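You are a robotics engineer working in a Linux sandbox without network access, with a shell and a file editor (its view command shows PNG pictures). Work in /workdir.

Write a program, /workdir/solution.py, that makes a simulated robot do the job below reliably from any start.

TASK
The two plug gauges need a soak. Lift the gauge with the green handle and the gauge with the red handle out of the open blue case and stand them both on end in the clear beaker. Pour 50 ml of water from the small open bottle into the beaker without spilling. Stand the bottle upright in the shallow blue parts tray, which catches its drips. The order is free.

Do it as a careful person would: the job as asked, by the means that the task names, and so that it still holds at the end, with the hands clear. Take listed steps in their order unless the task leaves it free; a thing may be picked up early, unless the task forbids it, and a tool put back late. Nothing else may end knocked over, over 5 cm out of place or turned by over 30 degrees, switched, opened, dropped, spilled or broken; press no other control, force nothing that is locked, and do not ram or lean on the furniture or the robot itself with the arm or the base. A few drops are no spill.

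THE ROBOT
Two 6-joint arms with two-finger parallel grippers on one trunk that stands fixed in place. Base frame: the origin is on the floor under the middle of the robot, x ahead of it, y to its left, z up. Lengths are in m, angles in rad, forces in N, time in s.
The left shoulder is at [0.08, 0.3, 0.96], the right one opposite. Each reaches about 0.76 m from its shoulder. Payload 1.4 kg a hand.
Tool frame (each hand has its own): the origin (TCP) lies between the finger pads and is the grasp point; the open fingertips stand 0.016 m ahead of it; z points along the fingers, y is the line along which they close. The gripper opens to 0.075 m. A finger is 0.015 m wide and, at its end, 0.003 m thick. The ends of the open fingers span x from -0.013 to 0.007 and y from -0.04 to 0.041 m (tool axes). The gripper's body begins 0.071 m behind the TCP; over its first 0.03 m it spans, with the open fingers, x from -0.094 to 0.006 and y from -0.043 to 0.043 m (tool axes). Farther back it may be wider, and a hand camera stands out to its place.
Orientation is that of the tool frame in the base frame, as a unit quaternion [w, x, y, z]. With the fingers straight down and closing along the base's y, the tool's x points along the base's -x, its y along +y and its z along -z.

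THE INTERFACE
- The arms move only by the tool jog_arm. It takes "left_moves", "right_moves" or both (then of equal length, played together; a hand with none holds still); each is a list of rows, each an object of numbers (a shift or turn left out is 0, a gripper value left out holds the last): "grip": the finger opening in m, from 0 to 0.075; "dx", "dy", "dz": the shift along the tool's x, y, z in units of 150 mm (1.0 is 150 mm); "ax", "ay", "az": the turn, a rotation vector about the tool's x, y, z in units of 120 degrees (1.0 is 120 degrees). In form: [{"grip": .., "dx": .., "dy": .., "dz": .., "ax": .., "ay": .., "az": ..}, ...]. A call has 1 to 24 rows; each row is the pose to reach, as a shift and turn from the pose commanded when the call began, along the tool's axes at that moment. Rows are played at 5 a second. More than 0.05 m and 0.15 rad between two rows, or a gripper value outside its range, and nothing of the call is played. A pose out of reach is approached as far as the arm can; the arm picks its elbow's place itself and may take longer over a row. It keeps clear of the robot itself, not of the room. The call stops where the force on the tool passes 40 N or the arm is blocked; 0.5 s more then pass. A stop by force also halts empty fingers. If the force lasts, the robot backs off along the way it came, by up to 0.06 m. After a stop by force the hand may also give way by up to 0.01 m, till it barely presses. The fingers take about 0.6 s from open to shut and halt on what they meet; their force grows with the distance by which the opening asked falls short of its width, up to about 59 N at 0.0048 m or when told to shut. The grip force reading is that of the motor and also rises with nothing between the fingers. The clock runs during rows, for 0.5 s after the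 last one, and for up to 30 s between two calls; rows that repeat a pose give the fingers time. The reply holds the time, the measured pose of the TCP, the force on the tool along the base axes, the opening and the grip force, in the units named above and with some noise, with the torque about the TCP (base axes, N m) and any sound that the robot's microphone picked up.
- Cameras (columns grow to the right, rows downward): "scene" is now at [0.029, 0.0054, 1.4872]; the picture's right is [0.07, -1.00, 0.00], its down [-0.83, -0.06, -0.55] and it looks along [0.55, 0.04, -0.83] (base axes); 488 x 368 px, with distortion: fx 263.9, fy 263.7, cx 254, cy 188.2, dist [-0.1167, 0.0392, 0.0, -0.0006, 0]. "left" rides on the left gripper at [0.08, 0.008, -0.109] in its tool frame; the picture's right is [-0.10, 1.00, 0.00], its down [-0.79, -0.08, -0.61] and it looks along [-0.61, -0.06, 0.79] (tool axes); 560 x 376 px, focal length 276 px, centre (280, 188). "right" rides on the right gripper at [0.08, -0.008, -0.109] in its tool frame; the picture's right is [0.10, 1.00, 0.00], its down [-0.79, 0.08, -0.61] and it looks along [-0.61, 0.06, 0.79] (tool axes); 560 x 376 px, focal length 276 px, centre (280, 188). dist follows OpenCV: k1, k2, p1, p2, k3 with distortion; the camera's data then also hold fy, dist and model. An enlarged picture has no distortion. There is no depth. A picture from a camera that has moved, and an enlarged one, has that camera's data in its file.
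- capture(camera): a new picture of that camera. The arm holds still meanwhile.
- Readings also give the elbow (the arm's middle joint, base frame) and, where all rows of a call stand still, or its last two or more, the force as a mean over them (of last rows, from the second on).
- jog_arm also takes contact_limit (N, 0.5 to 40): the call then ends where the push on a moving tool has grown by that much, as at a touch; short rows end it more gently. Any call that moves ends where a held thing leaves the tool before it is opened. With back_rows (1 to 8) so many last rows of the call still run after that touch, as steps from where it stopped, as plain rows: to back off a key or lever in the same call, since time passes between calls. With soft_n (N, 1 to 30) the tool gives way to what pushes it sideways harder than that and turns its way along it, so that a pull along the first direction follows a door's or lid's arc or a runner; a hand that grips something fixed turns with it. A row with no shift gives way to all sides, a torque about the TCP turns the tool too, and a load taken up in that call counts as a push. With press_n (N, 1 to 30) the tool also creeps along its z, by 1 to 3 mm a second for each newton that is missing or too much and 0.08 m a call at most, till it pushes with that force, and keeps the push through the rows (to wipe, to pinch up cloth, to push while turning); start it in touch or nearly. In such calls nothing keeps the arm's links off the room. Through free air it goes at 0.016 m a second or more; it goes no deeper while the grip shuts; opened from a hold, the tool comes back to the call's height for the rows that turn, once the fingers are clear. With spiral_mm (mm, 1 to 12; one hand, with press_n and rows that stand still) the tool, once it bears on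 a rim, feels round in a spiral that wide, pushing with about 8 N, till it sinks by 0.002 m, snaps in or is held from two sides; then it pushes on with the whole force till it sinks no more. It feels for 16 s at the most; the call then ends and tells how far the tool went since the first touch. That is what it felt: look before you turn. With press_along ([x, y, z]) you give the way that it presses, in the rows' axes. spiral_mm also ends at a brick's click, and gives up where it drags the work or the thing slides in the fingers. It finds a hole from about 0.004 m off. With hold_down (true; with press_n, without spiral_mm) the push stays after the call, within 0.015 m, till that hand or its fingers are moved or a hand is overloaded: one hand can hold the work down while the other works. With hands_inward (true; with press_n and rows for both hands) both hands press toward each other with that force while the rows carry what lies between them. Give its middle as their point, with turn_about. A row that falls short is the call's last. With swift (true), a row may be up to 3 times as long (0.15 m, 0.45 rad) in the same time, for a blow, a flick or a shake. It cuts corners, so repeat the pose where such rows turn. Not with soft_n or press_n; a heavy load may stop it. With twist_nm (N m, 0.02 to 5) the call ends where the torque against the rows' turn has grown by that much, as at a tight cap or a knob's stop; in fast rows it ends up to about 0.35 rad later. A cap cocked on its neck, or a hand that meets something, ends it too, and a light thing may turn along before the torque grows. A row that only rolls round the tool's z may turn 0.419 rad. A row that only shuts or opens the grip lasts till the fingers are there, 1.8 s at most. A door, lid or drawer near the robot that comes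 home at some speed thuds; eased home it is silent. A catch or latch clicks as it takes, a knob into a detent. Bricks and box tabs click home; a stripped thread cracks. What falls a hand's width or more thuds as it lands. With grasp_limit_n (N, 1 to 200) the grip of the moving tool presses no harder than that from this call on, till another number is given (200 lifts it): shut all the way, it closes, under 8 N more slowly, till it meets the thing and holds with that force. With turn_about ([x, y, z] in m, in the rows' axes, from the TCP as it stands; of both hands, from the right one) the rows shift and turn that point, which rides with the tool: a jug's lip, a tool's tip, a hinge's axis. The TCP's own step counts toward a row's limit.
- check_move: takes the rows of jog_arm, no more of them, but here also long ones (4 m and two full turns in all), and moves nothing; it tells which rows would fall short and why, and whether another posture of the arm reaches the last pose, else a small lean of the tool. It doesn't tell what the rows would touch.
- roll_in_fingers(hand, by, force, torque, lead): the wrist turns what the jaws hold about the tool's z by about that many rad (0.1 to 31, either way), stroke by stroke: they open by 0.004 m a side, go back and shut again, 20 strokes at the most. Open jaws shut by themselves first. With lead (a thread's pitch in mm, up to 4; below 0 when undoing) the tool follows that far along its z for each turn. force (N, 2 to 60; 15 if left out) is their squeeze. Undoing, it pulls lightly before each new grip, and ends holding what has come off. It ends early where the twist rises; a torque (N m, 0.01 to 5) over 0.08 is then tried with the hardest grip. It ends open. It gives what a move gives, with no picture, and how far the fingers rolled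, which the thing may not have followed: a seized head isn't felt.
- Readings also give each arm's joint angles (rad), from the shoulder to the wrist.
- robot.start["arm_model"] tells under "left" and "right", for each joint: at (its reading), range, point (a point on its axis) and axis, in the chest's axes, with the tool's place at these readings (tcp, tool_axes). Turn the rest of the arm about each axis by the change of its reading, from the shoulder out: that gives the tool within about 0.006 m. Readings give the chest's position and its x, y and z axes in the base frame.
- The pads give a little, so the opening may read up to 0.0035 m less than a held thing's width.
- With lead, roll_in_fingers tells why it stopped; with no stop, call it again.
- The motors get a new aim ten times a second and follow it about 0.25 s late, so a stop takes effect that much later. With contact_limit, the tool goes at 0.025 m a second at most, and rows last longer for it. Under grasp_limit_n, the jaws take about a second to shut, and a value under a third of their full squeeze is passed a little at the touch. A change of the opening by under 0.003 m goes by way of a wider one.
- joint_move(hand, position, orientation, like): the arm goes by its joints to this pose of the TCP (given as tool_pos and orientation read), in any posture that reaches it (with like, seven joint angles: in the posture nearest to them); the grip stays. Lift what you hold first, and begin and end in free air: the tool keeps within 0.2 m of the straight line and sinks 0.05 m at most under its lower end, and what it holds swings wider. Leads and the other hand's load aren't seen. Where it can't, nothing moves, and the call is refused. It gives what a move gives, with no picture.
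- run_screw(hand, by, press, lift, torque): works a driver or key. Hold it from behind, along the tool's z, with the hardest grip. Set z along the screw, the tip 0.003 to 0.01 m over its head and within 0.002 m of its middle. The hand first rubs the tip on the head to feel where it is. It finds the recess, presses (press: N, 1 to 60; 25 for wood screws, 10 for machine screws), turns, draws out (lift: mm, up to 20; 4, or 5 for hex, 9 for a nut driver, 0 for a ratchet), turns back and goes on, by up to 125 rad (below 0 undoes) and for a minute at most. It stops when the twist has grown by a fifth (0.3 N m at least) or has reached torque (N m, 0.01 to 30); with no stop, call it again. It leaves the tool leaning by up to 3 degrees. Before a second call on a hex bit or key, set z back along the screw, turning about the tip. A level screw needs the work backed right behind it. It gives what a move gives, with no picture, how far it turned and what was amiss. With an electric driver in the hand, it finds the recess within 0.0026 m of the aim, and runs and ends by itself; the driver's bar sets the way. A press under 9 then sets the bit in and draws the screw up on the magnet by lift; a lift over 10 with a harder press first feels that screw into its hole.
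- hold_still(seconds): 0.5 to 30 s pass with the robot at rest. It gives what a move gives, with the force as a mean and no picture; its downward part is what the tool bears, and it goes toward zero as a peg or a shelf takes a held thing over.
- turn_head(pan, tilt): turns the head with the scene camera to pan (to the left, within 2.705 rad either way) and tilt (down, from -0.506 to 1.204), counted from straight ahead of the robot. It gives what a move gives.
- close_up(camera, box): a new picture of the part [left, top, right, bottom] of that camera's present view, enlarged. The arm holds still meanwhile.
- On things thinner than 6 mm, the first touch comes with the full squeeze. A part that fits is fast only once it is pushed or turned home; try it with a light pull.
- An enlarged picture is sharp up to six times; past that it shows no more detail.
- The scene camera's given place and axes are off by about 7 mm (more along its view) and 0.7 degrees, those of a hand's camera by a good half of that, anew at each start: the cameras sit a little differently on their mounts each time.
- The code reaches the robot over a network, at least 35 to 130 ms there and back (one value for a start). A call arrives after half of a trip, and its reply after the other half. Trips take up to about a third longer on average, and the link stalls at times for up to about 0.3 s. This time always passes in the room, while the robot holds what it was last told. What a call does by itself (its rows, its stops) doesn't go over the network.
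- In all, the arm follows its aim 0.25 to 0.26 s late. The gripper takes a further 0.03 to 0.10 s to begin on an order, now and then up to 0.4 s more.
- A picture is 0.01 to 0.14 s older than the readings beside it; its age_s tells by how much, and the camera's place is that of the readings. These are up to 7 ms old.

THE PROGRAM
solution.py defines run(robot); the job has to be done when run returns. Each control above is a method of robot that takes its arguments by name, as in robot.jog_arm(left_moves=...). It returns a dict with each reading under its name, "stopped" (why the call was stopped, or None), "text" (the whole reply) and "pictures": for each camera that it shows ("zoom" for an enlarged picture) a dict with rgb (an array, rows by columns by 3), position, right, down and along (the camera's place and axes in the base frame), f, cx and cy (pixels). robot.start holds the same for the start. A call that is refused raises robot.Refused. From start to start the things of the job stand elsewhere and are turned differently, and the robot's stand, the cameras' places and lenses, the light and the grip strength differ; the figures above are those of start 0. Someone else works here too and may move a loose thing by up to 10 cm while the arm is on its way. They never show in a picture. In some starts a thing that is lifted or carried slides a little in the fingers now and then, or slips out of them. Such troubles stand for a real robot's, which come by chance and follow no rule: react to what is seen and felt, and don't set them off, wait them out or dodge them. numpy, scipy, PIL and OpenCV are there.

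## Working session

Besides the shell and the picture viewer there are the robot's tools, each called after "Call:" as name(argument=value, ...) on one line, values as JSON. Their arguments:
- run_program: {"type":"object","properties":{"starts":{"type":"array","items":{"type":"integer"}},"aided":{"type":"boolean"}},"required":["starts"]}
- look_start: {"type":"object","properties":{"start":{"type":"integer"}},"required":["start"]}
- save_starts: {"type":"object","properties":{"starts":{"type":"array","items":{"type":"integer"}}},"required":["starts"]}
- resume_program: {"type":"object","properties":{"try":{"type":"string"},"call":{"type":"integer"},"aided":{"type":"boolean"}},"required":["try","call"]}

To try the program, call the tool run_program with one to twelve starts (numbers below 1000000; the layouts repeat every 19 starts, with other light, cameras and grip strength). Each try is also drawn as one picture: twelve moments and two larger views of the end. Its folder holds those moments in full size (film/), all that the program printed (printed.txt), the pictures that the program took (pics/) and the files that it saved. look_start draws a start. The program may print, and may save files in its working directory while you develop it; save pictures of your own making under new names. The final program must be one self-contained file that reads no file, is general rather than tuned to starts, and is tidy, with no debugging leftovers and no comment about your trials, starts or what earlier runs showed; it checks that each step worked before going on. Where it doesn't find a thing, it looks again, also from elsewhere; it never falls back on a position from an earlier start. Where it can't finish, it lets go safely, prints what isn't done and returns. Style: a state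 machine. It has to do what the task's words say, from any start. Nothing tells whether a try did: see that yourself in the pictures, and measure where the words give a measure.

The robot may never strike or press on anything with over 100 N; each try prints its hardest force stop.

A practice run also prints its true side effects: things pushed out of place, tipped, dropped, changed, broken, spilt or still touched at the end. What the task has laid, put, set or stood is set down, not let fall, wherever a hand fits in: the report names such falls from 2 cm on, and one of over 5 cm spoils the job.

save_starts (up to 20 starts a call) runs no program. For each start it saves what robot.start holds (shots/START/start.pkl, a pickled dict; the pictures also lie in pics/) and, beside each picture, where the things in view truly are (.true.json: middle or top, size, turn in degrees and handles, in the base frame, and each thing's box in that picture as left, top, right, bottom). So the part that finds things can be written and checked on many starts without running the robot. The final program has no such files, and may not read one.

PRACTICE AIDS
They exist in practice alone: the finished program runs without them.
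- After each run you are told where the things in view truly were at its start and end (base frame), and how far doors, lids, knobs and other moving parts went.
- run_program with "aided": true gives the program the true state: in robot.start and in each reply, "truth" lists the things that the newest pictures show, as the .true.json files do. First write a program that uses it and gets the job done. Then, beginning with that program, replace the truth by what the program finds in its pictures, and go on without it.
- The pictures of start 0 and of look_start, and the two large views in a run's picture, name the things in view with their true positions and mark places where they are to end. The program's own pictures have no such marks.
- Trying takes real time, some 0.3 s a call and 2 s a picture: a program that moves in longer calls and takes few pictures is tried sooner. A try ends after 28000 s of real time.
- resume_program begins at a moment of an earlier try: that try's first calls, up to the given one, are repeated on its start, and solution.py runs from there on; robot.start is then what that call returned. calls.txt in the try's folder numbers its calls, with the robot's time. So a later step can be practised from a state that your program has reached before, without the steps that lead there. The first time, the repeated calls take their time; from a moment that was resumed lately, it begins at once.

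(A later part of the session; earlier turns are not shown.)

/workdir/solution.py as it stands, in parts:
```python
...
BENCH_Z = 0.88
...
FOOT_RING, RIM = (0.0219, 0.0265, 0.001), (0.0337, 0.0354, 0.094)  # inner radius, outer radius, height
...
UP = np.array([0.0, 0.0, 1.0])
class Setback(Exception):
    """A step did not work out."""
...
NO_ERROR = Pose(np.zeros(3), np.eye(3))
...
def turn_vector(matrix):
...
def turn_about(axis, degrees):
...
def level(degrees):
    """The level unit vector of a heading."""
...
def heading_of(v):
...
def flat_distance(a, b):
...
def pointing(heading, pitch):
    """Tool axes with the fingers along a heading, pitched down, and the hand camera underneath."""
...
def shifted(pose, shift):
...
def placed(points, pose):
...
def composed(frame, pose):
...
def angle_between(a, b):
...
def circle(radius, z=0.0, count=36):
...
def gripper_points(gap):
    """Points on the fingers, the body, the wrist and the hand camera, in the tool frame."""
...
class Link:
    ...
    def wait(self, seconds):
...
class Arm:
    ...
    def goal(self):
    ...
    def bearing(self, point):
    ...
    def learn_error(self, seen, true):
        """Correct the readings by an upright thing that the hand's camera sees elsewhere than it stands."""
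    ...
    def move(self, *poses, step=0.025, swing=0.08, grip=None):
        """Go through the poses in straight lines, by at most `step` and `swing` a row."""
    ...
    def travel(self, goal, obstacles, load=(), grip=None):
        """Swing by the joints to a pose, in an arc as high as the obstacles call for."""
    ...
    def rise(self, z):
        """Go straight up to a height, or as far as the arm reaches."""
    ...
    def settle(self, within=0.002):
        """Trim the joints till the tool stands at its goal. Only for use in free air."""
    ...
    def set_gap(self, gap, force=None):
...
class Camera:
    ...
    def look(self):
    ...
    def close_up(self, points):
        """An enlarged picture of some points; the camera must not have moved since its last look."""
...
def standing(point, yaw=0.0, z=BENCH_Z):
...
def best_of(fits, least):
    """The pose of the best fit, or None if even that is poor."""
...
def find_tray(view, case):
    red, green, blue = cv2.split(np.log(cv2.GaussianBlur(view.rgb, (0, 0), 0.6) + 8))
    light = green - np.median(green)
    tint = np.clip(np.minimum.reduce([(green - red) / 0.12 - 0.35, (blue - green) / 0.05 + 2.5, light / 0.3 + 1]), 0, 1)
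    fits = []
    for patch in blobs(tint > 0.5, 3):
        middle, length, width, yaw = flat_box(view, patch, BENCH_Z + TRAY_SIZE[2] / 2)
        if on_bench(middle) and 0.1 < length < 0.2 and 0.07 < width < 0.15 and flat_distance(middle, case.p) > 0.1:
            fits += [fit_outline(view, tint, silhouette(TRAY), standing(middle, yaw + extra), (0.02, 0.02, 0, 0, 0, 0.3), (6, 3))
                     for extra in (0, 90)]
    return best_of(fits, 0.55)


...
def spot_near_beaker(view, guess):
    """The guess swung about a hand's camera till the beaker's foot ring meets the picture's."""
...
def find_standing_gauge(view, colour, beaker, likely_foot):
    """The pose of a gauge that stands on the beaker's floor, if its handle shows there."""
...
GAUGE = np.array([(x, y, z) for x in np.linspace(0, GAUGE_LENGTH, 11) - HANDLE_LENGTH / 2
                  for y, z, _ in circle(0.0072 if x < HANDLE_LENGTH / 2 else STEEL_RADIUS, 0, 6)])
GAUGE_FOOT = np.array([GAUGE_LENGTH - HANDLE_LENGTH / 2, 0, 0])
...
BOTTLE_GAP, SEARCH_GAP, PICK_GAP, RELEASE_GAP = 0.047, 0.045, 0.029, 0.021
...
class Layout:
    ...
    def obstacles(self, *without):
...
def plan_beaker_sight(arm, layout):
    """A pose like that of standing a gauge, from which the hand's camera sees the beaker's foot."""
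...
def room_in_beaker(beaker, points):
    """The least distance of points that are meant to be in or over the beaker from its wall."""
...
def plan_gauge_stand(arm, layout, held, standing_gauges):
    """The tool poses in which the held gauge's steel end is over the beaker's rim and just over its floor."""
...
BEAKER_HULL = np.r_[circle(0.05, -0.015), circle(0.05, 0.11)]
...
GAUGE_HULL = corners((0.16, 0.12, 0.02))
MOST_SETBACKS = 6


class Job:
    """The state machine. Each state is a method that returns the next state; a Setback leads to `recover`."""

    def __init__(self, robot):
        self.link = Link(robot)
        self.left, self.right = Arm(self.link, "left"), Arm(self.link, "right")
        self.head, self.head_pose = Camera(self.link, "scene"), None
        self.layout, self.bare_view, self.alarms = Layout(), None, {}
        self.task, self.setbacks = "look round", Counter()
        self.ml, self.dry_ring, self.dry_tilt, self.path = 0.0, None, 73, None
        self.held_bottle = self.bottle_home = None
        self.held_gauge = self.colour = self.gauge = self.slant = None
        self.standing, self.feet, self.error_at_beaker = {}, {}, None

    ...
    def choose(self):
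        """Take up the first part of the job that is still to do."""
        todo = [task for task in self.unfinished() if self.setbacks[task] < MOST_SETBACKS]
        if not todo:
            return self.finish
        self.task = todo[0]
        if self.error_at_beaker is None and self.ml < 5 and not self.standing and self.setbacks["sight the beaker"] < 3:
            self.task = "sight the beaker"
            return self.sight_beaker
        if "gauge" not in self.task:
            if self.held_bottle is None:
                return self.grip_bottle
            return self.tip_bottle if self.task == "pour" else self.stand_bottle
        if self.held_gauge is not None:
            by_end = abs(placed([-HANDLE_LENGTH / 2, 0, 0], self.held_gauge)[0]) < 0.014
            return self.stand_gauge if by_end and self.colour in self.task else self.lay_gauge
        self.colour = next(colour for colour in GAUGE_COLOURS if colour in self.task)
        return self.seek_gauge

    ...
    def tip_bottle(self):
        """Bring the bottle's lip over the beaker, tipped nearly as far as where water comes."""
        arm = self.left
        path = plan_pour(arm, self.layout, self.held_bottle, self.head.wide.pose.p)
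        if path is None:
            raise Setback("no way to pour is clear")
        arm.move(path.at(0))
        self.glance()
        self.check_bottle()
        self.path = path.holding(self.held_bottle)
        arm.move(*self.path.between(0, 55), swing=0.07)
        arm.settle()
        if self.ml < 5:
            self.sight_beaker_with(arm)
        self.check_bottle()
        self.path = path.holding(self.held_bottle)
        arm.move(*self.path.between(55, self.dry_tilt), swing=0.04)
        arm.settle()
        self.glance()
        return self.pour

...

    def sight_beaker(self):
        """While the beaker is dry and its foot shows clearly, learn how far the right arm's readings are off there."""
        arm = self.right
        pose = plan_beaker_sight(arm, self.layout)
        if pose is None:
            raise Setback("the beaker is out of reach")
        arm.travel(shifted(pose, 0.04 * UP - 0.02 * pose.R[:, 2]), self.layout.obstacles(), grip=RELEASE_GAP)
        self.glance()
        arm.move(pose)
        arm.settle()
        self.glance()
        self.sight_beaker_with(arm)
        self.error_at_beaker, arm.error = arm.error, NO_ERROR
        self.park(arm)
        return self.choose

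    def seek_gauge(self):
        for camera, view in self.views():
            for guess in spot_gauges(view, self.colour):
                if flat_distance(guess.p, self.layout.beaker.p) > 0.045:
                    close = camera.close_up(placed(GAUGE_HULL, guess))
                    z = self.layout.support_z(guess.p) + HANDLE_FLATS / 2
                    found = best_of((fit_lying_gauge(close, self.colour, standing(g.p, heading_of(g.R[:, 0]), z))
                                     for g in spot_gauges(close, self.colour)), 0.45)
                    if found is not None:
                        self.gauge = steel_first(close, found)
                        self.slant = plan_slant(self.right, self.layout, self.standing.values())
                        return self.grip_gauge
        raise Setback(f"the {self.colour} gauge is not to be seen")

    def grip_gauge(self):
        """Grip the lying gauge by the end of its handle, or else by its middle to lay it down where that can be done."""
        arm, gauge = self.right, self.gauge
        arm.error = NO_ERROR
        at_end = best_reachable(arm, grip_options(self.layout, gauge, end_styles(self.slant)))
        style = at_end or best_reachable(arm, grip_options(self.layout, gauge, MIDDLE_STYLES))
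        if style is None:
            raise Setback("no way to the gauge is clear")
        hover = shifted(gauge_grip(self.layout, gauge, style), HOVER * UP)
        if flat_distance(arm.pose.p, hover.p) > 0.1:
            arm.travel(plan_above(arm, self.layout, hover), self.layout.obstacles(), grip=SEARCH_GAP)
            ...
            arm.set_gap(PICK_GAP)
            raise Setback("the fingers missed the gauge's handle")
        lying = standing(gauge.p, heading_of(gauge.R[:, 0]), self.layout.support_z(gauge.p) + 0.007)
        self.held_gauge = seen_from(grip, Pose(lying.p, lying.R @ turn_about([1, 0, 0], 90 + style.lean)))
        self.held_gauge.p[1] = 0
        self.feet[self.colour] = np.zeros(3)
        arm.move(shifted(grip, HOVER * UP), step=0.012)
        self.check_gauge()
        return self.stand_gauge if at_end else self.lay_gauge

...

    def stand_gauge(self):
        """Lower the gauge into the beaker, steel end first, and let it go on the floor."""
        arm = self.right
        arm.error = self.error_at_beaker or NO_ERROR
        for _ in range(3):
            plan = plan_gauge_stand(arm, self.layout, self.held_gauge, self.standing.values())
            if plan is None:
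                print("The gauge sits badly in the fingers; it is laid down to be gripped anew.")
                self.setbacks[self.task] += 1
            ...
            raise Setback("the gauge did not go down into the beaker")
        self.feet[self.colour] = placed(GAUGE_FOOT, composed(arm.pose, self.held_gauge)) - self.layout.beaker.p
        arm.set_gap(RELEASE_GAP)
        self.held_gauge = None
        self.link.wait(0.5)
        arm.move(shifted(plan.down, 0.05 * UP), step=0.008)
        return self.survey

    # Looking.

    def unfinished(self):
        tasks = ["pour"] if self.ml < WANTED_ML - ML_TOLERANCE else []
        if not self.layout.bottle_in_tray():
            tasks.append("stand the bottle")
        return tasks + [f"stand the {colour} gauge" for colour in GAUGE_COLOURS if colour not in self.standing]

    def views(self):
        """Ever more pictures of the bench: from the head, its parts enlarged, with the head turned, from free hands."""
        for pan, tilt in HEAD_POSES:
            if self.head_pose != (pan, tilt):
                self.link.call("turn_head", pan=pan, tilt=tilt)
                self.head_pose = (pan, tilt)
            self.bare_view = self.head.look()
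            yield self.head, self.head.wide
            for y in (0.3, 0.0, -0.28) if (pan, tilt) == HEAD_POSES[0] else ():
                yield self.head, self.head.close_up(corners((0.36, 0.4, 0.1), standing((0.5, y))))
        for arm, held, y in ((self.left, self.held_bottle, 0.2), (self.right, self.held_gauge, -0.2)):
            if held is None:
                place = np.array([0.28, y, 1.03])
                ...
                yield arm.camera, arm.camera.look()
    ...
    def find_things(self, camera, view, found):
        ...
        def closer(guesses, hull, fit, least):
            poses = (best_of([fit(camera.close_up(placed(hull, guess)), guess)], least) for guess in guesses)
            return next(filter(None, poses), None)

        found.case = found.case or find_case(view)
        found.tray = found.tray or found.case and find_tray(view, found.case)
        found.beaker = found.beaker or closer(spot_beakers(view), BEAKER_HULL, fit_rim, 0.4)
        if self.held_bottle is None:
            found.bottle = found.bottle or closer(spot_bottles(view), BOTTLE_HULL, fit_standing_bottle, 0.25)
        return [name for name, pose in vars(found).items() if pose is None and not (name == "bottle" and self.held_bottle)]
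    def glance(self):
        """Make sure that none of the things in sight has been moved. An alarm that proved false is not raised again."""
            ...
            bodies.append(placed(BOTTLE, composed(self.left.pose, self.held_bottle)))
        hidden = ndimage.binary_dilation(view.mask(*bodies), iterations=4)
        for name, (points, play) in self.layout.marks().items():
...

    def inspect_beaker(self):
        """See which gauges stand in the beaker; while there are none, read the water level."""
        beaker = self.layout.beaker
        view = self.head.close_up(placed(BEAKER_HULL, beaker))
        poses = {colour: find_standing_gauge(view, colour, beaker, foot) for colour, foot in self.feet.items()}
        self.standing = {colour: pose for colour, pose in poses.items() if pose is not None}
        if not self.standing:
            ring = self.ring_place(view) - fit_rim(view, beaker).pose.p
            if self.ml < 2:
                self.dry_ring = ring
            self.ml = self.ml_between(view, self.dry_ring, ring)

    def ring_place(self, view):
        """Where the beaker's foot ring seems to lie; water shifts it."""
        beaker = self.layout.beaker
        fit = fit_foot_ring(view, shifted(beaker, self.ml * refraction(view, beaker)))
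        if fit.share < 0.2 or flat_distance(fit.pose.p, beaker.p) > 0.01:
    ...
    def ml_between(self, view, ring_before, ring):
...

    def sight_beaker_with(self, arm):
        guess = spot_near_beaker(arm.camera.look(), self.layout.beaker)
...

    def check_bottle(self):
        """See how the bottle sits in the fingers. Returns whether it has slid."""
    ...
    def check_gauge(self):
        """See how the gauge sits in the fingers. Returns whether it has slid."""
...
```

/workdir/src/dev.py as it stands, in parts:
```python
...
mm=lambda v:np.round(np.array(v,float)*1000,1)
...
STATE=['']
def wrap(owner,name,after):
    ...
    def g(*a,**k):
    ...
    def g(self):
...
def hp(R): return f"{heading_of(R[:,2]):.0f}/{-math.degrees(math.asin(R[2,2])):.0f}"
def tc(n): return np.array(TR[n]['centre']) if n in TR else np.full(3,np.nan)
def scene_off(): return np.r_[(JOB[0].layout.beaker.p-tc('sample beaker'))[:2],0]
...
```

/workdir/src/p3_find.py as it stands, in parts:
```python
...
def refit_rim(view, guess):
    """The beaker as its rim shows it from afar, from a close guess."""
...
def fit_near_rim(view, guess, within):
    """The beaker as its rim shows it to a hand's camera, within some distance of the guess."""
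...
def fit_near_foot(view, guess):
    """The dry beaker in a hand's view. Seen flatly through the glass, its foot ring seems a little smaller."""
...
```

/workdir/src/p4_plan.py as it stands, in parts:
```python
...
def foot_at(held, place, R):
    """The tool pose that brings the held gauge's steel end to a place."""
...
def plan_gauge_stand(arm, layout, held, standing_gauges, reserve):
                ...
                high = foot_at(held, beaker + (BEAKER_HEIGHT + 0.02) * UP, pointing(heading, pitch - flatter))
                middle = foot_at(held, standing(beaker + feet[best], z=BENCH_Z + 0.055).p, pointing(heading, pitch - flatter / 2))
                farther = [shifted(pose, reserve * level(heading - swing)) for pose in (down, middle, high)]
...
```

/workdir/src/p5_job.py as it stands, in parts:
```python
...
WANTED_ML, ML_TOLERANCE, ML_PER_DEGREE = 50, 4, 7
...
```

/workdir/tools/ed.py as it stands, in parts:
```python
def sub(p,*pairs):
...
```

```bash
cd /workdir && cat src/dev.py; for f in src/x_*.py tools/build.sh tools/ed.py tools/lg.sh tools/lib.py; do echo "--- $f"; cat $f; done; ls; ls runs 2>/dev/null | tail -50
```

```text
# ---- development only
import pickle, time, traceback, functools
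np.set_printoptions(precision=4,suppress=True,linewidth=200)
SHOTS=[]; TR={}; LOG=open('log.txt','w'); JOB=[None]
mm=lambda v:np.round(np.array(v,float)*1000,1)
def note(*a): print(f'[{len(SHOTS)} {JOB[0].link.readings["t"]:.0f}s]',*a,file=LOG,flush=True)
_call=Link.call
def call(self,name,**k):
    r=_call(self,name,**k)
    for t in r.get('truth',[]): TR[t['name']]=t
    if name in('capture','close_up'):
        pic=dict(list(r['pictures'].values())[0]); pic['rgb']=cv2.imencode('.png',pic['rgb'][...,::-1])[1].tobytes()
        j=JOB[0]; arm={'left':j.left,'right':j.right}.get(k['camera'])
        SHOTS.append(dict(tag=STATE[0],cam=k['camera'],zoom=name=='close_up',pic=pic,truth={t['name']:t for t in r.get('truth',[])},read={a:b for a,b in self.readings.items() if a not in('pictures','truth','text','arm_model')},
            misfit=arm and arm.camera.misfit.copy(),error=arm and tuple(arm.error),hb=j.held_bottle and tuple(j.held_bottle),hg=j.held_gauge and tuple(j.held_gauge),ml=j.ml,colour=j.colour,lay={a:b and tuple(b) for a,b in vars(j.layout).items()}))
    elif 'sound' in r['text'].lower() and name!='x':
        note('SOUND',[l for l in r['text'].split('\n') if 'sound' in l.lower()])
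    return r
Link.call=call
STATE=['']
def wrap(owner,name,after):
    f=getattr(owner,name) if owner else globals()[name]
    @functools.wraps(f)
    def g(*a,**k):
        r=f(*a,**k)
        try:
            t=after(r,*a,**k)
            if t is not None: note(name,t)
        except Exception as e: note(name,'note failed',repr(e))
        return r
    setattr(owner,name,g) if owner else globals().__setitem__(name,g)
def state(name):
    f=getattr(Job,name)
    def g(self):
        STATE[0]=name; note('==',name,self.task)
        try: return f(self)
        except Setback as e: note('SETBACK',e); raise
    setattr(Job,name,g)
for n in 'get_ready survey recover finish grip_bottle tip_bottle pour right_bottle stand_bottle sight_beaker seek_gauge grip_gauge lay_gauge stand_gauge'.split(): state(n)
def hp(R): return f"{heading_of(R[:,2]):.0f}/{-math.degrees(math.asin(R[2,2])):.0f}"
def tc(n): return np.array(TR[n]['centre']) if n in TR else np.full(3,np.nan)
def scene_off(): return np.r_[(JOB[0].layout.beaker.p-tc('sample beaker'))[:2],0]
def tr(n): t=TR.get(n); return t and f"true tilt {t['tilt']} z {t['foot_top_z']} at {mm(tc(n)-tc('sample beaker'))[:2]}"
wrap(None,'fit_fingertips',lambda r,v,gap,tool:f'{r and mm(relative(r.p,tool))}')
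wrap(None,'fit_rim',lambda r,*a:f'{r.pose.p[:2]} {r.share:.2f}' if r.share<0.6 else None)
wrap(None,'fit_standing_bottle',lambda r,*a:f'{r.pose.p[:2]} {r.share:.2f}' if r.share<0.55 else None)
wrap(None,'fit_near_bottle',lambda r,v,g,w:f'{r and mm(placed(.07*UP,r)-placed(.07*UP,g))} {r and r.R[:,2]}')
wrap(None,'fit_held_bottle',lambda r,v,g:f'{mm((placed(.07*UP,r.pose)-placed(.07*UP,g))@JOB[0].left.pose.R)} {angle_between(r.pose.R[:,2],g.R[:,2]):.1f}deg {r.share:.2f} est-true {mm(placed(.07*UP,r.pose)-tc("small water bottle")-scene_off())} tilt {angle_between(r.pose.R[:,2],UP):.1f} {tr("small water bottle")}')
wrap(None,'fit_near_beaker',lambda r,v,g:f'{r.share:.2f} el {90-angle_between(v.pose.p-g.p,g.R[:,2]):.0f}')
wrap(Arm,'learn_error',lambda r,a,*x:f'{a.side} {mm(a.error.p)} {np.degrees(turn_vector(a.error.R)).round(1)} scene off {mm(scene_off())}')
wrap(None,'fit_foot_ring',lambda r,v,g:f'{mm(r.pose.p-JOB[0].layout.beaker.p)[:2]} {r.share:.2f} ml before {JOB[0].ml:.1f}'+(f' tilt {angle_between(composed(JOB[0].left.pose,JOB[0].held_bottle).R[:,2],UP):.1f}' if JOB[0].held_bottle else ''))
wrap(None,'plan_pour',lambda r,*a:r and f'{r.toward} {r.skew} {mm(r.lifts)}')
wrap(None,'plan_bottle_grip',lambda r,*a:r and hp(r[2].R))
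wrap(None,'plan_beaker_sight',lambda r,*a:r and hp(r.R))
wrap(None,'plan_gauge_stand',lambda r,a,lay,h,*x:f'{hp(r.down.R)} room {mm(r.room)} off {mm((r.down.p-lay.beaker.p)@turn_about(UP,heading_of(r.down.R[:,2])))} foot {mm(placed(GAUGE_FOOT,composed(r.down,h))-lay.beaker.p)} rest {resting_lean(lay.beaker,composed(r.down,h)):.0f}' if r and STATE[0]=='stand_gauge' else None)
wrap(None,'plan_slant',lambda r,*a:r)
wrap(None,'likeness',lambda r,*a:f'{r:.2f}' if r<0.75 else None)
wrap(None,'fit_lying_gauge',lambda r,v,c,g:f'{r.pose.p[:2]} {r.share:.2f} est-true {mm(r.pose.p-tc(c+" plug gauge"))}')
wrap(None,'fit_near_gauge',lambda r,v,c,g,w:f'{r and mm(r.p-g.p)} {r and round(heading_of(r.R[:,0]),1)}')
wrap(None,'fit_held_gauge',lambda r,v,c,g:f'{mm((r.pose.p-g.p)@g.R)} {angle_between(r.pose.R[:,0],g.R[:,0]):.1f}deg {r.share:.2f} end {mm(relative(placed([-.027,0,0],r.pose),JOB[0].right.pose))} slant {math.degrees(math.asin(r.pose.R[:,0]@JOB[0].right.pose.R[:,2])):.0f} est-true {mm(placed([.013,0,0],r.pose)-tc(c+" plug gauge")-scene_off())} lean {angle_between(r.pose.R[:,0],-UP):.0f} {tr(c+" plug gauge")}')
wrap(None,'find_standing_gauge',lambda r,v,c,b,f:r and f'{c} foot {mm(placed(GAUGE_FOOT,r)-b.p)} top {mm(placed([-.027,0,0],r)-b.p)} lean {angle_between(r.R[:,0],-UP):.0f} est-true {mm(placed([.013,0,0],r)-tc(c+" plug gauge")-scene_off())} {tr(c+" plug gauge")}')
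wrap(Arm,'lower_till_touch',lambda r,a,*x:f'{r} at {a.pose.p} pressing {mm(a.pose.p-a.goal.p)}')
wrap(Arm,'set_gap',lambda r,a,*x,**k:f'{a.side} {a.gap} short {mm(a.pose.p-a.goal.p)}')
wrap(Job,'inspect_beaker',lambda r,j:f'ml {j.ml:.1f} '+' '.join(f'{n} {p and p.p[:2].round(3)}' for n,p in vars(j.layout).items()))
def run(robot):
    j=JOB[0]=Job(robot)
    for t in robot.start.get('truth',[]): TR[t['name']]=t
    try:
        DEV(j); j.run()
    except Exception: traceback.print_exc(file=LOG); print('CRASH'); 
    finally: pickle.dump(SHOTS,open('shots.pkl','wb')); LOG.flush()
def DEV(j): pass
--- src/x_gauges.py
def DEV(j):
    j.setbacks['pour']=j.setbacks['stand the bottle']=99
--- src/x_rim.py
def choose(self):
    arm=self.right; b=self.layout.beaker; ob=self.layout.obstacles('beaker')
    for sw in (0,40):
        h=arm.bearing(b.p)+sw
        for pitch in (42,36,30):
            mid=Pose(b.p+0.135*UP+0.008*level(h),pointing(h,pitch)); high=Pose(b.p+0.195*UP+0.008*level(h),pointing(h,pitch-10)); sight=Pose(high.p-0.07*level(h),pointing(h,pitch+6))
            if arm.ease(sight,high,mid)>0 and least_room(ob,gripper_points(.014),sight,mid)>.01: break
        else: note('none',sw); continue
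        arm.travel(sight,self.layout.obstacles(),grip=.014); arm.settle(); STATE[0]='sight'; arm.camera.look()
        arm.move(high,mid); arm.settle(); STATE[0]='mid'; arm.camera.look(); arm.move(high,sight); note(hp(mid.R))
Job.choose=choose
--- src/x_side.py
_sb=Job.stand_bottle
def stand_bottle(self):
    r=_sb(self)
    self.park(self.left); arm=self.right; arm.error=self.error_at_beaker; b=self.layout.beaker
    for sw in (-35,35):
        h=arm.bearing(b.p)+sw; R=pointing(h,38)
        pose=Pose(b.p+0.035*UP-0.17*level(h)-R@[.08,0,-.109],R)
        if self.layout.obstacles().clearance(placed(gripper_points(.021),pose))<0.004 or arm.ease(pose,shifted(pose,.1*UP))<0: note('no side',sw); continue
        arm.travel(shifted(pose,.1*UP),self.layout.obstacles()); arm.move(pose); arm.settle(); STATE[0]='side'
        arm.camera.look(); arm.camera.close_up(placed(np.r_[circle(.04),circle(.04,.06)],b)); arm.rise(1.08)
    return r
--- src/x_survey.py
def get_ready(self):
    for arm, y in ((self.left, 0.3), (self.right, -0.3)):
        way = [Pose(np.array([x, y, z]), pointing(0, 75)) for x, z in ((0.27, 1.0), (0.33, 1.06))]
        arm.move(*way, grip=0.06); STATE[0]='calib'
        arm.camera.look(); arm.set_gap(0.02); arm.camera.look()
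    self.park(self.left,self.right); STATE[0]='survey'
    cam,view=next(self.views())
    for g in spot_bottles(view)[:4]: STATE[0]='bottle'; cam.close_up(placed(BOTTLE_HULL,g))
    for g in spot_beakers(view)[:2]: STATE[0]='beaker'; cam.close_up(placed(BEAKER_HULL,g))
    for c in GAUGE_COLOURS:
        for g in spot_gauges(view,c)[:2]: STATE[0]=c; cam.close_up(placed(GAUGE_HULL,g))
Job.get_ready=get_ready
--- tools/build.sh
#!/bin/bash
# build.sh [dev [extra.py]]
cd /workdir
cat src/p[0-9]_*.py > solution.py
[ "$1" = dev ] && cat src/dev.py $2 >> solution.py
python -m py_compile solution.py && wc -l solution.py
--- tools/ed.py
def sub(p,*pairs):
    p='/workdir/src/'+p+'.py'; s=open(p).read()
    for a,b in pairs:
        if isinstance(a,tuple):
            i=s.index(a[0]); j=s.index(a[1],i) if a[1] else len(s); s=s[:i]+b+s[j:]
        else:
            assert a in s,a; s=s.replace(a,b)
    open(p,'w').write(s)
--- tools/lg.sh
#!/bin/bash
# short log of runs
for d in "$@"; do for r in /workdir/runs/$d; do echo "#### $r"; grep -v "fit_rim\|fit_foot_ring\|fit_standing_bottle\|fit_held_bottle\|== survey\|fit_fingertips\|== right_b\|== pour\|== tip_b" $r/log.txt | sed 's/ stand the//; s/ gauge$//; s/case \[.*//' | cut -c1-${W:-175}; done; done
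--- tools/lib.py
import sys,glob,pickle,json,os,time
def _load(*parts):
    src=''.join(open(f'/workdir/src/{p}.py').read() for p in parts)
    exec(compile(src,'parts','exec'),globals())
_load(*[os.path.basename(f)[:-3] for f in sorted(glob.glob('/workdir/src/p[0-9]_*.py'))])
np.set_printoptions(precision=4,suppress=True,linewidth=200)
def start_shot(k):
    s=pickle.load(open(f'/workdir/shots/{k}/start.pkl','rb'))
    t=json.load(open(glob.glob(f'/workdir/shots/{k}/pics/*scene*.true.json')[0]))
    return s,{x['name']:x for x in t['things']}
def shots(run):
    S=pickle.load(open(glob.glob(f'/workdir/runs/{run}/shots.pkl')[0],'rb')); T={}
    for s in S:
        T.update(s['truth']); s['all']=dict(T)
        if isinstance(s['pic']['rgb'],bytes): s['pic']['rgb']=cv2.imdecode(np.frombuffer(s['pic']['rgb'],np.uint8),1)[...,::-1]
    return S
def foot(T,n): return np.array([*T[n]['centre'][:2],0.88])
def tool_of(s):
    r=s['read']; c=s['cam']; w,x,y,z=r[c+'_orientation']
    return Pose(np.array(r[c+'_tool_pos']),Rotation.from_quat([x,y,z,w]).as_matrix())
def draw(view,pts,col=(0,255,255),img=None,sc=1):
    if img is None: img=cv2.resize(np.clip(view.rgb[...,::-1],0,255).astype(np.uint8),None,fx=sc,fy=sc,interpolation=cv2.INTER_CUBIC).copy()
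    for u,v in view.project(np.reshape(pts,(-1,3))):
        if abs(u)<5000 and abs(v)<5000: cv2.circle(img,(int(((u+.5)*sc-.5)*16),int(((v+.5)*sc-.5)*16)),12,col,-1,cv2.LINE_AA,4)
    return img
def mont(out,ims,cols,sc=1):
    ims=[cv2.resize(a,None,fx=sc,fy=sc,interpolation=cv2.INTER_AREA) for a in ims]
    H=max(a.shape[0] for a in ims);W=max(a.shape[1] for a in ims)
    M=np.zeros((-(-len(ims)//cols)*H,cols*W,3),np.uint8)
    for i,a in enumerate(ims): M[i//cols*H:i//cols*H+a.shape[0],i%cols*W:i%cols*W+a.shape[1]]=a if a.ndim==3 else a[...,None]
    cv2.imwrite(out,M)
def edges_of(view,image,outline,pose,reach,least):
    points,normals=np.hsplit(outline(view,pose),[3]); W=placed(points,pose); px=view.project(W)
    st=np.arange(-reach-3,reach+3.1,.25); s=px[:,None]+normals[:,None]*st[:,None]
    val=ndimage.map_coordinates(image,[s[...,1],s[...,0]],order=1,mode='nearest')
    f=-14*ndimage.gaussian_filter1d(val,4,axis=1,order=1,mode='nearest'); f[:,abs(st)>reach]=0
    b=np.argmax(f*(1-.4*abs(st)/reach),1); ok=(f.max(1)>least)&view.shows(W,2)
    return W[ok],normals[ok],(px+normals*st[b][:,None])[ok]
def beaker_axis(T):
    b=T['sample beaker']; return foot(T,'sample beaker')-0.002*level(b['yaw']+180)
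def pnp(view,T,init=None,use='KBTCG'):
    import copy
    r,g,b=cv2.split(np.log(cv2.GaussianBlur(view.rgb,(0,0),.6)+8)); tint=np.clip(np.minimum((g-r)/.12-.35,(b-g)/.05+2.5),0,1)
    C=foot(T,'red plug gauge')+[.028,0,0] if 'blue gauge case' not in T else foot(T,'blue gauge case')
    M=[]
    if 'K' in use: M+=[(-view.shade(),band_outline(FOOT_RING),standing(beaker_axis(T)),.1)]
    if 'B' in use: M+=[(view.paint('label'),label_outline,standing(foot(T,'small water bottle')),.3)]
    if 'T' in use and 'blue parts tray' in T: M+=[(tint,silhouette(TRAY),standing(foot(T,'blue parts tray'),T['blue parts tray']['yaw']),.3)]
    if 'C' in use: M+=[(view.paint('case'),silhouette(corners(CASE_SIZE,CASE_BOX)),standing(C),.3)]
    if 'G' in use: M+=[(view.paint(c),silhouette(HANDLE),Pose(np.array(T[c+' plug gauge']['centre'])+[0,.012,0],turn_about(UP,-90)),.3) for c in('red','green')]
    M=[m for m in M if relative(m[2].p,view.pose)[2]>0.08]
    v=copy.copy(view); p0=view.pose; x=np.zeros(6) if init is None else np.r_[0,0,0,init]
    def setp(x): v.pose=Pose(p0.p+x[:3],turn(x[3:])@p0.R)
    for reach in (14,8,5,3,2):
        setp(x); E=[edges_of(v,im,o,p,reach,l) for im,o,p,l in M]; W,N,P=(np.concatenate(e) for e in zip(*E))
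        def res(x): setp(x); return np.r_[((v.project(W)-P)*N).sum(1)/max(reach/4,.7),x[:3]/.02]
        x=least_squares(res,x,loss='cauchy',x_scale=.01).x
    r=res(x); return v,x,(abs(r)<2).sum(),np.concatenate([placed(o(v,p)[:,:3],p) for im,o,p,l in M])
class FakeRobot:
    Refused=RuntimeError
    def __init__(s,start): s.start=start
def fake(k):
    s,T=start_shot(k); link=Link(FakeRobot(s)); lay=Layout()
    if k==3: T['blue parts tray']['yaw']=T['blue parts tray']['yaw']
    lay.case=standing(foot(T,'red plug gauge')+[.028,0,0]); lay.beaker=standing(foot(T,'sample beaker')); lay.bottle=standing(foot(T,'small water bottle')); lay.tray=standing(foot(T,'blue parts tray'),T['blue parts tray']['yaw'])
    return s,T,Arm(link,'left'),Arm(link,'right'),lay
def hp(R): return f"{heading_of(R[:,2]):.0f}/{-math.degrees(math.asin(R[2,2])):.0f}"
def hv(s):
    v=View(s['pic']); tool=tool_of(s); err=Pose(*s['error']); true=Pose(tool.p+err.p,err.R@tool.R)
    v.pose=composed(true,shifted(seen_from(tool,v.pose),s['misfit'])); return v,true
def lay_of(s):
    lay=Layout()
    for k,p in s['lay'].items(): setattr(lay,k,p and Pose(*p))
    return lay
__pycache__
pics
runs
shots
solution.py
src
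start0
tools
view
002_start0
003_start0
004_start0
005_start0
006_start2
007_start1
007_start3
007_start4
008_start0
009_start0
010_start0
011_start1
011_start2
011_start3
012_start2
012_start4
013_start10
013_start11
013_start12
013_start13
013_start14
013_start15
013_start16
013_start5
013_start6
013_start7
013_start8
013_start9
014_start13
014_start17
014_start18
014_start20
014_start28
014_start4
```

```bash
cd /workdir && cat > /tmp/e1.py <<'EOF'
exec(open('/workdir/tools/ed.py').read())
sub('p4_plan',
('''middle = foot_at(held, standing(beaker + feet[best], z=BENCH_Z + 0.055).p, pointing(heading, pitch - flatter / 2))''',
 '''middle = foot_at(held, standing(beaker + feet[best], z=BENCH_Z + 0.07).p, pointing(heading, pitch - flatter / 2))'''),
)
sub('p5_job',
('''MOST_SETBACKS = 6

''','''MOST_SETBACKS = 6

# A first look at the beaker in one place, against which later water levels are read.
Reference = namedtuple("Reference", "rim ring ml")

'''),
('self.ml, self.dry_ring, self.dry_tilt, self.path = 0.0, None, 73, None','self.ml, self.reference, self.dry_tilt, self.path = 0.0, None, 73, None'),
('self.standing, self.feet, self.error_at_beaker = {}, {}, None','self.standing, self.feet = {}, {}'),
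(('        if self.error_at_beaker is None and','        if "gauge" not in self.task:'),''),
('return self.stand_gauge if by_end and','return self.sight_beaker if by_end and'),
('''            self.sight_beaker_with(arm)
        self.check_bottle()''','''            guess = spot_near_beaker(arm.camera.look(), self.layout.beaker, FOOT_RING, 11)
            fit = fit_near_foot(arm.camera.close_up(placed(circle(0.045), guess)), guess)
            if not self.correct(arm, fit, 0.04):
                raise Setback("the hand's camera does not see the beaker where it was")
        self.check_bottle()'''),
(('    def sight_beaker(self):','    def seek_gauge(self):'),''),
('        return self.stand_gauge if at_end else self.lay_gauge','        return self.sight_beaker if at_end else self.lay_gauge'),
(('    def stand_gauge(self):','    # Looking.'),'''    def sight_beaker(self):
        """Carry the gauge to just before the beaker, and learn from the rim how far the arm's readings are off there."""
        arm, beaker = self.right, self.layout.beaker
        arm.error = NO_ERROR
        plan = plan_gauge_stand(arm, self.layout, self.held_gauge, self.standing.values(), 0.004)
        heading = arm.bearing(beaker.p) if plan is None else heading_of(plan.down.R[:, 2])
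        pose = plan_beaker_sight(arm, self.layout, self.held_gauge, heading)
        if pose is None:
            raise Setback("the beaker is out of reach")
        arm.rise(BENCH_Z + 0.08)
        arm.travel(pose, self.layout.obstacles(), placed(GAUGE, self.held_gauge))
        arm.settle()
        self.check_gauge()
        self.glance()
        if not self.correct(arm, fit_near_rim(arm.camera.wide, beaker, 0.045), 0.04):
            raise Setback("the hand's camera does not see the beaker where it was")
        return self.stand_gauge

    def stand_gauge(self):
        """Lower the gauge into the beaker, steel end first, and let it go on the floor."""
        arm = self.right
        for _ in range(4):
            plan = plan_gauge_stand(arm, self.layout, self.held_gauge, self.standing.values(), 0.004)
            if plan is None:
                print("The gauge sits badly in the fingers; it is laid down to be gripped anew.")
                self.setbacks[self.task] += 1
                return self.lay_gauge if self.setbacks[self.task] < MOST_SETBACKS else self.survey
            arm.move(plan.high, step=0.015)
            arm.settle()
            self.glance()
            arm.move(plan.middle, step=0.012)
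            arm.settle(0.0015)
            if not self.check_gauge():
                break
        else:
            raise Setback("the gauge keeps sliding in the fingers")
        if self.correct(arm, fit_near_rim(arm.camera.wide, self.layout.beaker, 0.012), 0.012):
            arm.move(plan.middle)
            arm.settle(0.0015)
        self.glance()
        arm.move(plan.down, step=0.006)
        if arm.pose.p[2] - plan.down.p[2] > 0.012:
            raise Setback("the gauge did not go down into the beaker")
        self.feet[self.colour] = placed(GAUGE_FOOT, composed(arm.pose, self.held_gauge)) - self.layout.beaker.p
        arm.set_gap(RELEASE_GAP)
        self.held_gauge = None
        self.link.wait(0.5)
        arm.move(shifted(plan.down, 0.02 * UP), plan.middle, step=0.008)
        return self.survey

'''),
('''                self.head_pose = (pan, tilt)
''','''                self.head_pose, self.reference = (pan, tilt), None
'''),
('''            poses = (best_of([fit(camera.close_up(placed(hull, guess)), guess)], least) for guess in guesses)
            return next(filter(None, poses), None)
''','''            fits = []
            for guess in guesses[:4]:
                fits.append(fit(camera.close_up(placed(hull, guess)), guess))
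                if fits[-1].share > least + 0.2:
                    break
            return best_of(fits, least)
'''),
('BEAKER_HULL, fit_rim, 0.4)','BEAKER_HULL, fit_rim, 0.48)'),
('fit_standing_bottle, 0.25)','fit_standing_bottle, 0.33)'),
('''        hidden = ndimage''','''        if self.held_gauge is not None:
            bodies.append(placed(GAUGE, composed(self.right.pose, self.held_gauge)))
        hidden = ndimage'''),
(('    def inspect_beaker(self):','    def ring_place(self, view):'),'''    def inspect_beaker(self):
        """See which gauges stand in the beaker, and read the water level as long as the pouring is not over."""
        beaker = self.layout.beaker
        view = self.head.close_up(placed(BEAKER_HULL, beaker))
        poses = {colour: find_standing_gauge(view, colour, beaker, foot) for colour, foot in self.feet.items()}
        self.standing = {colour: pose for colour, pose in poses.items() if pose is not None}
        if self.standing or self.held_bottle is None and "pour" not in self.unfinished():
            return
        if self.reference is None or flat_distance(self.reference.rim.p, beaker.p) > 0.004:
            rim = refit_rim(view, beaker).pose
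            self.reference = Reference(rim, self.ring_place(view) - rim.p, self.ml)
        elif self.ml > 2:
            ring = self.ring_place(view) - refit_rim(view, self.reference.rim).pose.p
            self.ml = self.reference.ml + self.ml_between(view, self.reference.ring, ring)

'''),
(('    def sight_beaker_with(self, arm):','    def check_bottle(self):'),'''    def correct(self, arm, fit, most):
        """Correct an arm's readings by where its camera sees the beaker. Returns whether that fit could be trusted."""
        before = arm.error
        if fit.share > 0.42:
            arm.learn_error(fit.pose, self.layout.beaker)
        if np.linalg.norm(arm.error.p - before.p) > most:
            arm.error = before
        return arm.error is not before

'''),
)
s=open('/workdir/src/dev.py').read()
import re
def rep(start,new):
    global s
    i=s.index(start); j=s.index('\n',i); s=s[:i]+new+s[j:]
rep("def scene_off()","def scene_off(): return np.r_[(JOB[0].layout.beaker.p-axis())[:2],0]\ndef axis(): return tc('sample beaker')-0.002*level(TR['sample beaker']['yaw']+180) if 'sample beaker' in TR else np.full(3,np.nan)")
s=s.replace("tc(n)-tc('sample beaker')","tc(n)-axis()")
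rep("wrap(None,'fit_near_beaker'","""wrap(None,'fit_near_foot',lambda r,v,g:f'{r.share:.2f} el {90-angle_between(v.pose.p-g.p,g.R[:,2]):.0f}')
wrap(None,'fit_near_rim',lambda r,v,g,w:f'{r.share:.2f} el {90-angle_between(v.pose.p-g.p-RIM[2]*UP,UP):.0f} rim off {mm(placed(RIM[2]*UP,r.pose)-placed(RIM[2]*UP,g))} tilt {r.pose.R[:2,2]}')""")
rep("wrap(Arm,'learn_error'","""def held_err(a):
    j=JOB[0]
    if a is j.right and j.held_gauge: return mm(placed([.013,0,0],composed(a.pose,j.held_gauge))-tc(j.colour+" plug gauge")-scene_off())
wrap(Arm,'learn_error',lambda r,a,*x:f'{a.side} {mm(a.error.p)} {np.degrees(turn_vector(a.error.R)).round(1)} scene off {mm(scene_off())} held est-true {held_err(a)}')""")
rep("wrap(None,'plan_gauge_stand'","""wrap(None,'plan_gauge_stand',lambda r,a,lay,h,*x:f'{hp(r.down.R)} score {mm(r.score)} room {mm(room_in_beaker(placed(gripper_points(.019),r.down)[gripper_points(.019)[:,2]>-.06]-lay.beaker.p))} off {mm((r.down.p-lay.beaker.p)@turn_about(UP,heading_of(r.down.R[:,2])))} foot {mm(placed(GAUGE_FOOT,composed(r.down,h))-lay.beaker.p)} lean {angle_between(r.down.R@h.R[:,0],-UP):.0f}' if r and STATE[0]=='stand_gauge' else None)""")
s=s.replace("""f'{a.side} {a.gap} short {mm(a.pose.p-a.goal.p)}')""","""f'{a.side} {a.gap} short {mm(a.pose.p-a.goal.p)} beaker {axis()[:2]}')""")
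open('/workdir/src/dev.py','w').write(s)
EOF
python /tmp/e1.py && tools/build.sh dev src/x_gauges.py && python -m pyflakes solution.py 2>/dev/null | head
```

```text
1787 solution.py
```

```bash
cd /workdir && cat > /tmp/e2.py <<'EOF'
exec(open('/workdir/tools/ed.py').read())
sub('p5_job',
('''        elif self.ml > 2:
''','''        else:
'''),
('''            self.ml = self.reference.ml + self.ml_between(view, self.reference.ring, ring)
''','''            ml = self.reference.ml + self.ml_between(view, self.reference.ring, ring)
            self.ml = ml if ml > ML_TOLERANCE else 0.0
'''))
EOF
python /tmp/e2.py && tools/build.sh dev src/x_gauges.py
```

```text
1788 solution.py
```

Call:
run_program(starts=[2,4,13], aided=true)

```text
start 2: the program ran to its end; ended at 282 s after 187 calls; force stops 0; side effects: none; picture: runs/015_start2/film.png
truly, at the start (base frame, m): green plug gauge middle [0.541, -0.15, 0.89], turned 180.0 degrees; sample beaker middle [0.474, 0.017, 0.927], turned 145.0 degrees; red plug gauge middle [0.491, -0.15, 0.89], turned 180.0 degrees; small water bottle middle [0.596, 0.241, 0.95], turned -150.0 degrees; parts tray top [0.436, 0.249, 0.884], turned 21.0 degrees; blue parts tray middle [0.436, 0.249, 0.889], turned 21.0 degrees; water bottle cap middle [0.45, 0.45, 0.887], turned -180.0 degrees; gauge case catch middle [0.449, -0.128, 0.905], slid to 0.022 (shut 0.0, open 0.022); blue gauge case middle [0.519, -0.15, 0.894], turned -180.0 degrees; gauge case lid middle [0.606, -0.151, 0.971], turned to 105.0 degrees (shut 0.0, open 105.0); belt speed dial middle [0.545, 0.59, 0.946], turned to 0.0 degrees (shut -90.0, open 90.0)
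truly, at the end (base frame, m): green plug gauge middle [0.489, 0.017, 0.924], turned 82.0 degrees; sample beaker middle [0.474, 0.018, 0.927], turned 143.0 degrees; red plug gauge middle [0.47, 0.022, 0.918], turned 137.0 degrees; small water bottle middle [0.596, 0.241, 0.95], turned -150.0 degrees; parts tray top [0.436, 0.249, 0.884], turned 21.0 degrees; water bottle cap middle [0.45, 0.45, 0.887], turned -180.0 degrees; belt emergency stop middle [0.455, 0.59, 0.961], slid to 0.0 (shut 0.0, open 0.008); blue parts tray middle [0.436, 0.249, 0.889], turned 21.0 degrees; belt speed dial middle [0.545, 0.59, 0.946], turned to 0.0 degrees (shut -90.0, open 90.0); right lane switch middle [0.545, 0.685, 0.943], turned to 0.0 degrees (shut -45.0, open 45.0); gauge case catch middle [0.452, -0.128, 0.905], slid to 0.022 (shut 0.0, open 0.022)
truly, parts that move: gauge case catch slides from 0 (shut) to 22 (open) mm: 22 at the start, 22 to 22 on the way, 22 at the end; gauge case lid turns from 0 (shut) to 105 (open) degrees: 105 at the start, 105 to 105 on the way, 105 at the end; belt speed dial turns from -90 (shut) to 90 (open) degrees: 0 at the start, 0 to 0 on the way, 0 at the end; belt emergency stop slides from 0 (shut) to 8 (open) mm: 0 at the start, 0 to 0 on the way, 0 at the end; right lane switch turns from -45 (shut) to 45 (open) degrees: 0 at the start, 0 to 0 on the way, 0 at the end
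0 ml are in the beaker. Not done: pour, stand the bottle.

start 4: the program ran to its end; ended at 612 s after 374 calls; force stops 0; side effects: beaker tipped; beaker was pushed out of place; picture: runs/015_start4/film.png
truly, at the start (base frame, m): green plug gauge middle [0.591, -0.2, 0.89], turned 180.0 degrees; sample beaker middle [0.61, 0.029, 0.927], turned -43.0 degrees; red plug gauge middle [0.541, -0.2, 0.89], turned 180.0 degrees; small water bottle middle [0.615, 0.133, 0.95], turned -118.0 degrees; parts tray top [0.461, 0.14, 0.884], turned 84.0 degrees; blue parts tray middle [0.461, 0.14, 0.889], turned 84.0 degrees; gauge case catch middle [0.499, -0.178, 0.905], slid to 0.022 (shut 0.0, open 0.022); blue gauge case middle [0.569, -0.2, 0.894], turned -180.0 degrees; belt emergency stop middle [0.505, 0.54, 0.961], slid to 0.0 (shut 0.0, open 0.008); gauge case lid middle [0.656, -0.201, 0.971], turned to 105.0 degrees (shut 0.0, open 105.0); belt speed dial middle [0.595, 0.54, 0.946], turned to 0.0 degrees (shut -90.0, open 90.0); right lane switch middle [0.595, 0.635, 0.943], turned to 0.0 degrees (shut -45.0, open 45.0)
truly, at the end (base frame, m): green plug gauge middle [0.591, -0.205, 0.89], turned 180.0 degrees; sample beaker middle [0.601, -0.102, 0.937], turned -38.0 degrees; red plug gauge middle [0.472, -0.321, 0.886], turned 77.0 degrees; small water bottle middle [0.615, 0.133, 0.95], turned -118.0 degrees; parts tray top [0.461, 0.14, 0.884], turned 84.0 degrees; belt emergency stop middle [0.505, 0.54, 0.961], slid to 0.0 (shut 0.0, open 0.008); water bottle cap middle [0.5, 0.4, 0.887], turned -180.0 degrees; belt speed dial middle [0.595, 0.54, 0.946], turned to 0.0 degrees (shut -90.0, open 90.0); right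 lane switch middle [0.595, 0.635, 0.943], turned to 0.0 degrees (shut -45.0, open 45.0); gauge case catch middle [0.499, -0.183, 0.905], slid to 0.022 (shut 0.0, open 0.022)
truly, parts that move: gauge case catch slides from 0 (shut) to 22 (open) mm: 22 at the start, 22 to 22 on the way, 22 at the end; belt emergency stop slides from 0 (shut) to 8 (open) mm: 0 at the start, 0 to 0 on the way, 0 at the end; gauge case lid turns from 0 (shut) to 105 (open) degrees: 105 at the start, 105 to 105 on the way, 105 at the end; belt speed dial turns from -90 (shut) to 90 (open) degrees: 0 at the start, 0 to 0 on the way, 0 at the end; right lane switch turns from -45 (shut) to 45 (open) degrees: 0 at the start, 0 to 0 on the way, 0 at the end
Setback in 'stand the red gauge': the right arm stopped short: stopped in row 4 (right hand): the held thing left the tool; the commanded pose is now the measured one
Setback in 'stand the red gauge': the hand's camera does not see the beaker where it was
Setback in 'stand the red gauge': the hand's camera does not see the beaker where it was
Setback in 'stand the red gauge': the gauge did not go down into the beaker
Setback in 'look round': not found: beaker
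Setback in 'look round': not found: beaker
Setback in 'look round': not found: beaker
Setback in 'look round': not found: beaker
Setback in 'look round': not found: beaker
Setback in 'look round': not found: beaker
0 ml are in the beaker. Not done: pour, stand the bottle, stand the red gauge, stand the green gauge.

start 13: the program ran to its end; ended at 307 s after 181 calls; force stops 0; side effects: beaker was pushed out of place; picture: runs/015_start13/film.png
truly, at the start (base frame, m): green plug gauge middle [0.541, -0.1, 0.89], turned 180.0 degrees; sample beaker middle [0.601, 0.108, 0.927], turned -99.0 degrees; red plug gauge middle [0.491, -0.1, 0.89], turned 180.0 degrees; small water bottle middle [0.605, 0.271, 0.95], turned -53.0 degrees; parts tray top [0.458, 0.126, 0.884], turned -163.0 degrees; blue parts tray middle [0.458, 0.126, 0.889], turned -163.0 degrees; water bottle cap middle [0.45, 0.5, 0.887], turned -180.0 degrees; gauge case catch middle [0.449, -0.078, 0.905], slid to 0.022 (shut 0.0, open 0.022); blue gauge case middle [0.519, -0.1, 0.894], turned -180.0 degrees; gauge case lid middle [0.606, -0.101, 0.971], turned to 105.0 degrees (shut 0.0, open 105.0); belt emergency stop middle [0.455, 0.64, 0.961], slid to 0.0 (shut 0.0, open 0.008); belt speed dial middle [0.545, 0.64, 0.946], turned to 0.0 degrees (shut -90.0, open 90.0)
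truly, at the end (base frame, m): green plug gauge middle [0.61, 0.1, 0.924], turned 149.0 degrees; sample beaker middle [0.596, 0.098, 0.927], turned -54.0 degrees; red plug gauge middle [0.591, 0.101, 0.918], turned -157.0 degrees; small water bottle middle [0.605, 0.271, 0.95], turned -53.0 degrees; parts tray top [0.458, 0.126, 0.884], turned -163.0 degrees; water bottle cap middle [0.45, 0.5, 0.887], turned -180.0 degrees; belt emergency stop middle [0.455, 0.64, 0.961], slid to 0.0 (shut 0.0, open 0.008); belt speed dial middle [0.545, 0.64, 0.946], turned to 0.0 degrees (shut -90.0, open 90.0); right lane switch middle [0.545, 0.735, 0.943], turned to 0.0 degrees (shut -45.0, open 45.0)
truly, parts that move: gauge case catch slides from 0 (shut) to 22 (open) mm: 22 at the start, 22 to 22 on the way, 22 at the end; gauge case lid turns from 0 (shut) to 105 (open) degrees: 105 at the start, 105 to 105 on the way, 105 at the end; belt emergency stop slides from 0 (shut) to 8 (open) mm: 0 at the start, 0 to 0 on the way, 0 at the end; belt speed dial turns from -90 (shut) to 90 (open) degrees: 0 at the start, 0 to 0 on the way, 0 at the end; right lane switch turns from -45 (shut) to 45 (open) degrees: 0 at the start, 0 to 0 on the way, 0 at the end
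Setback in 'stand the red gauge': the hand's camera does not see the beaker where it was
0 ml are in the beaker. Not done: pour, stand the bottle.
```

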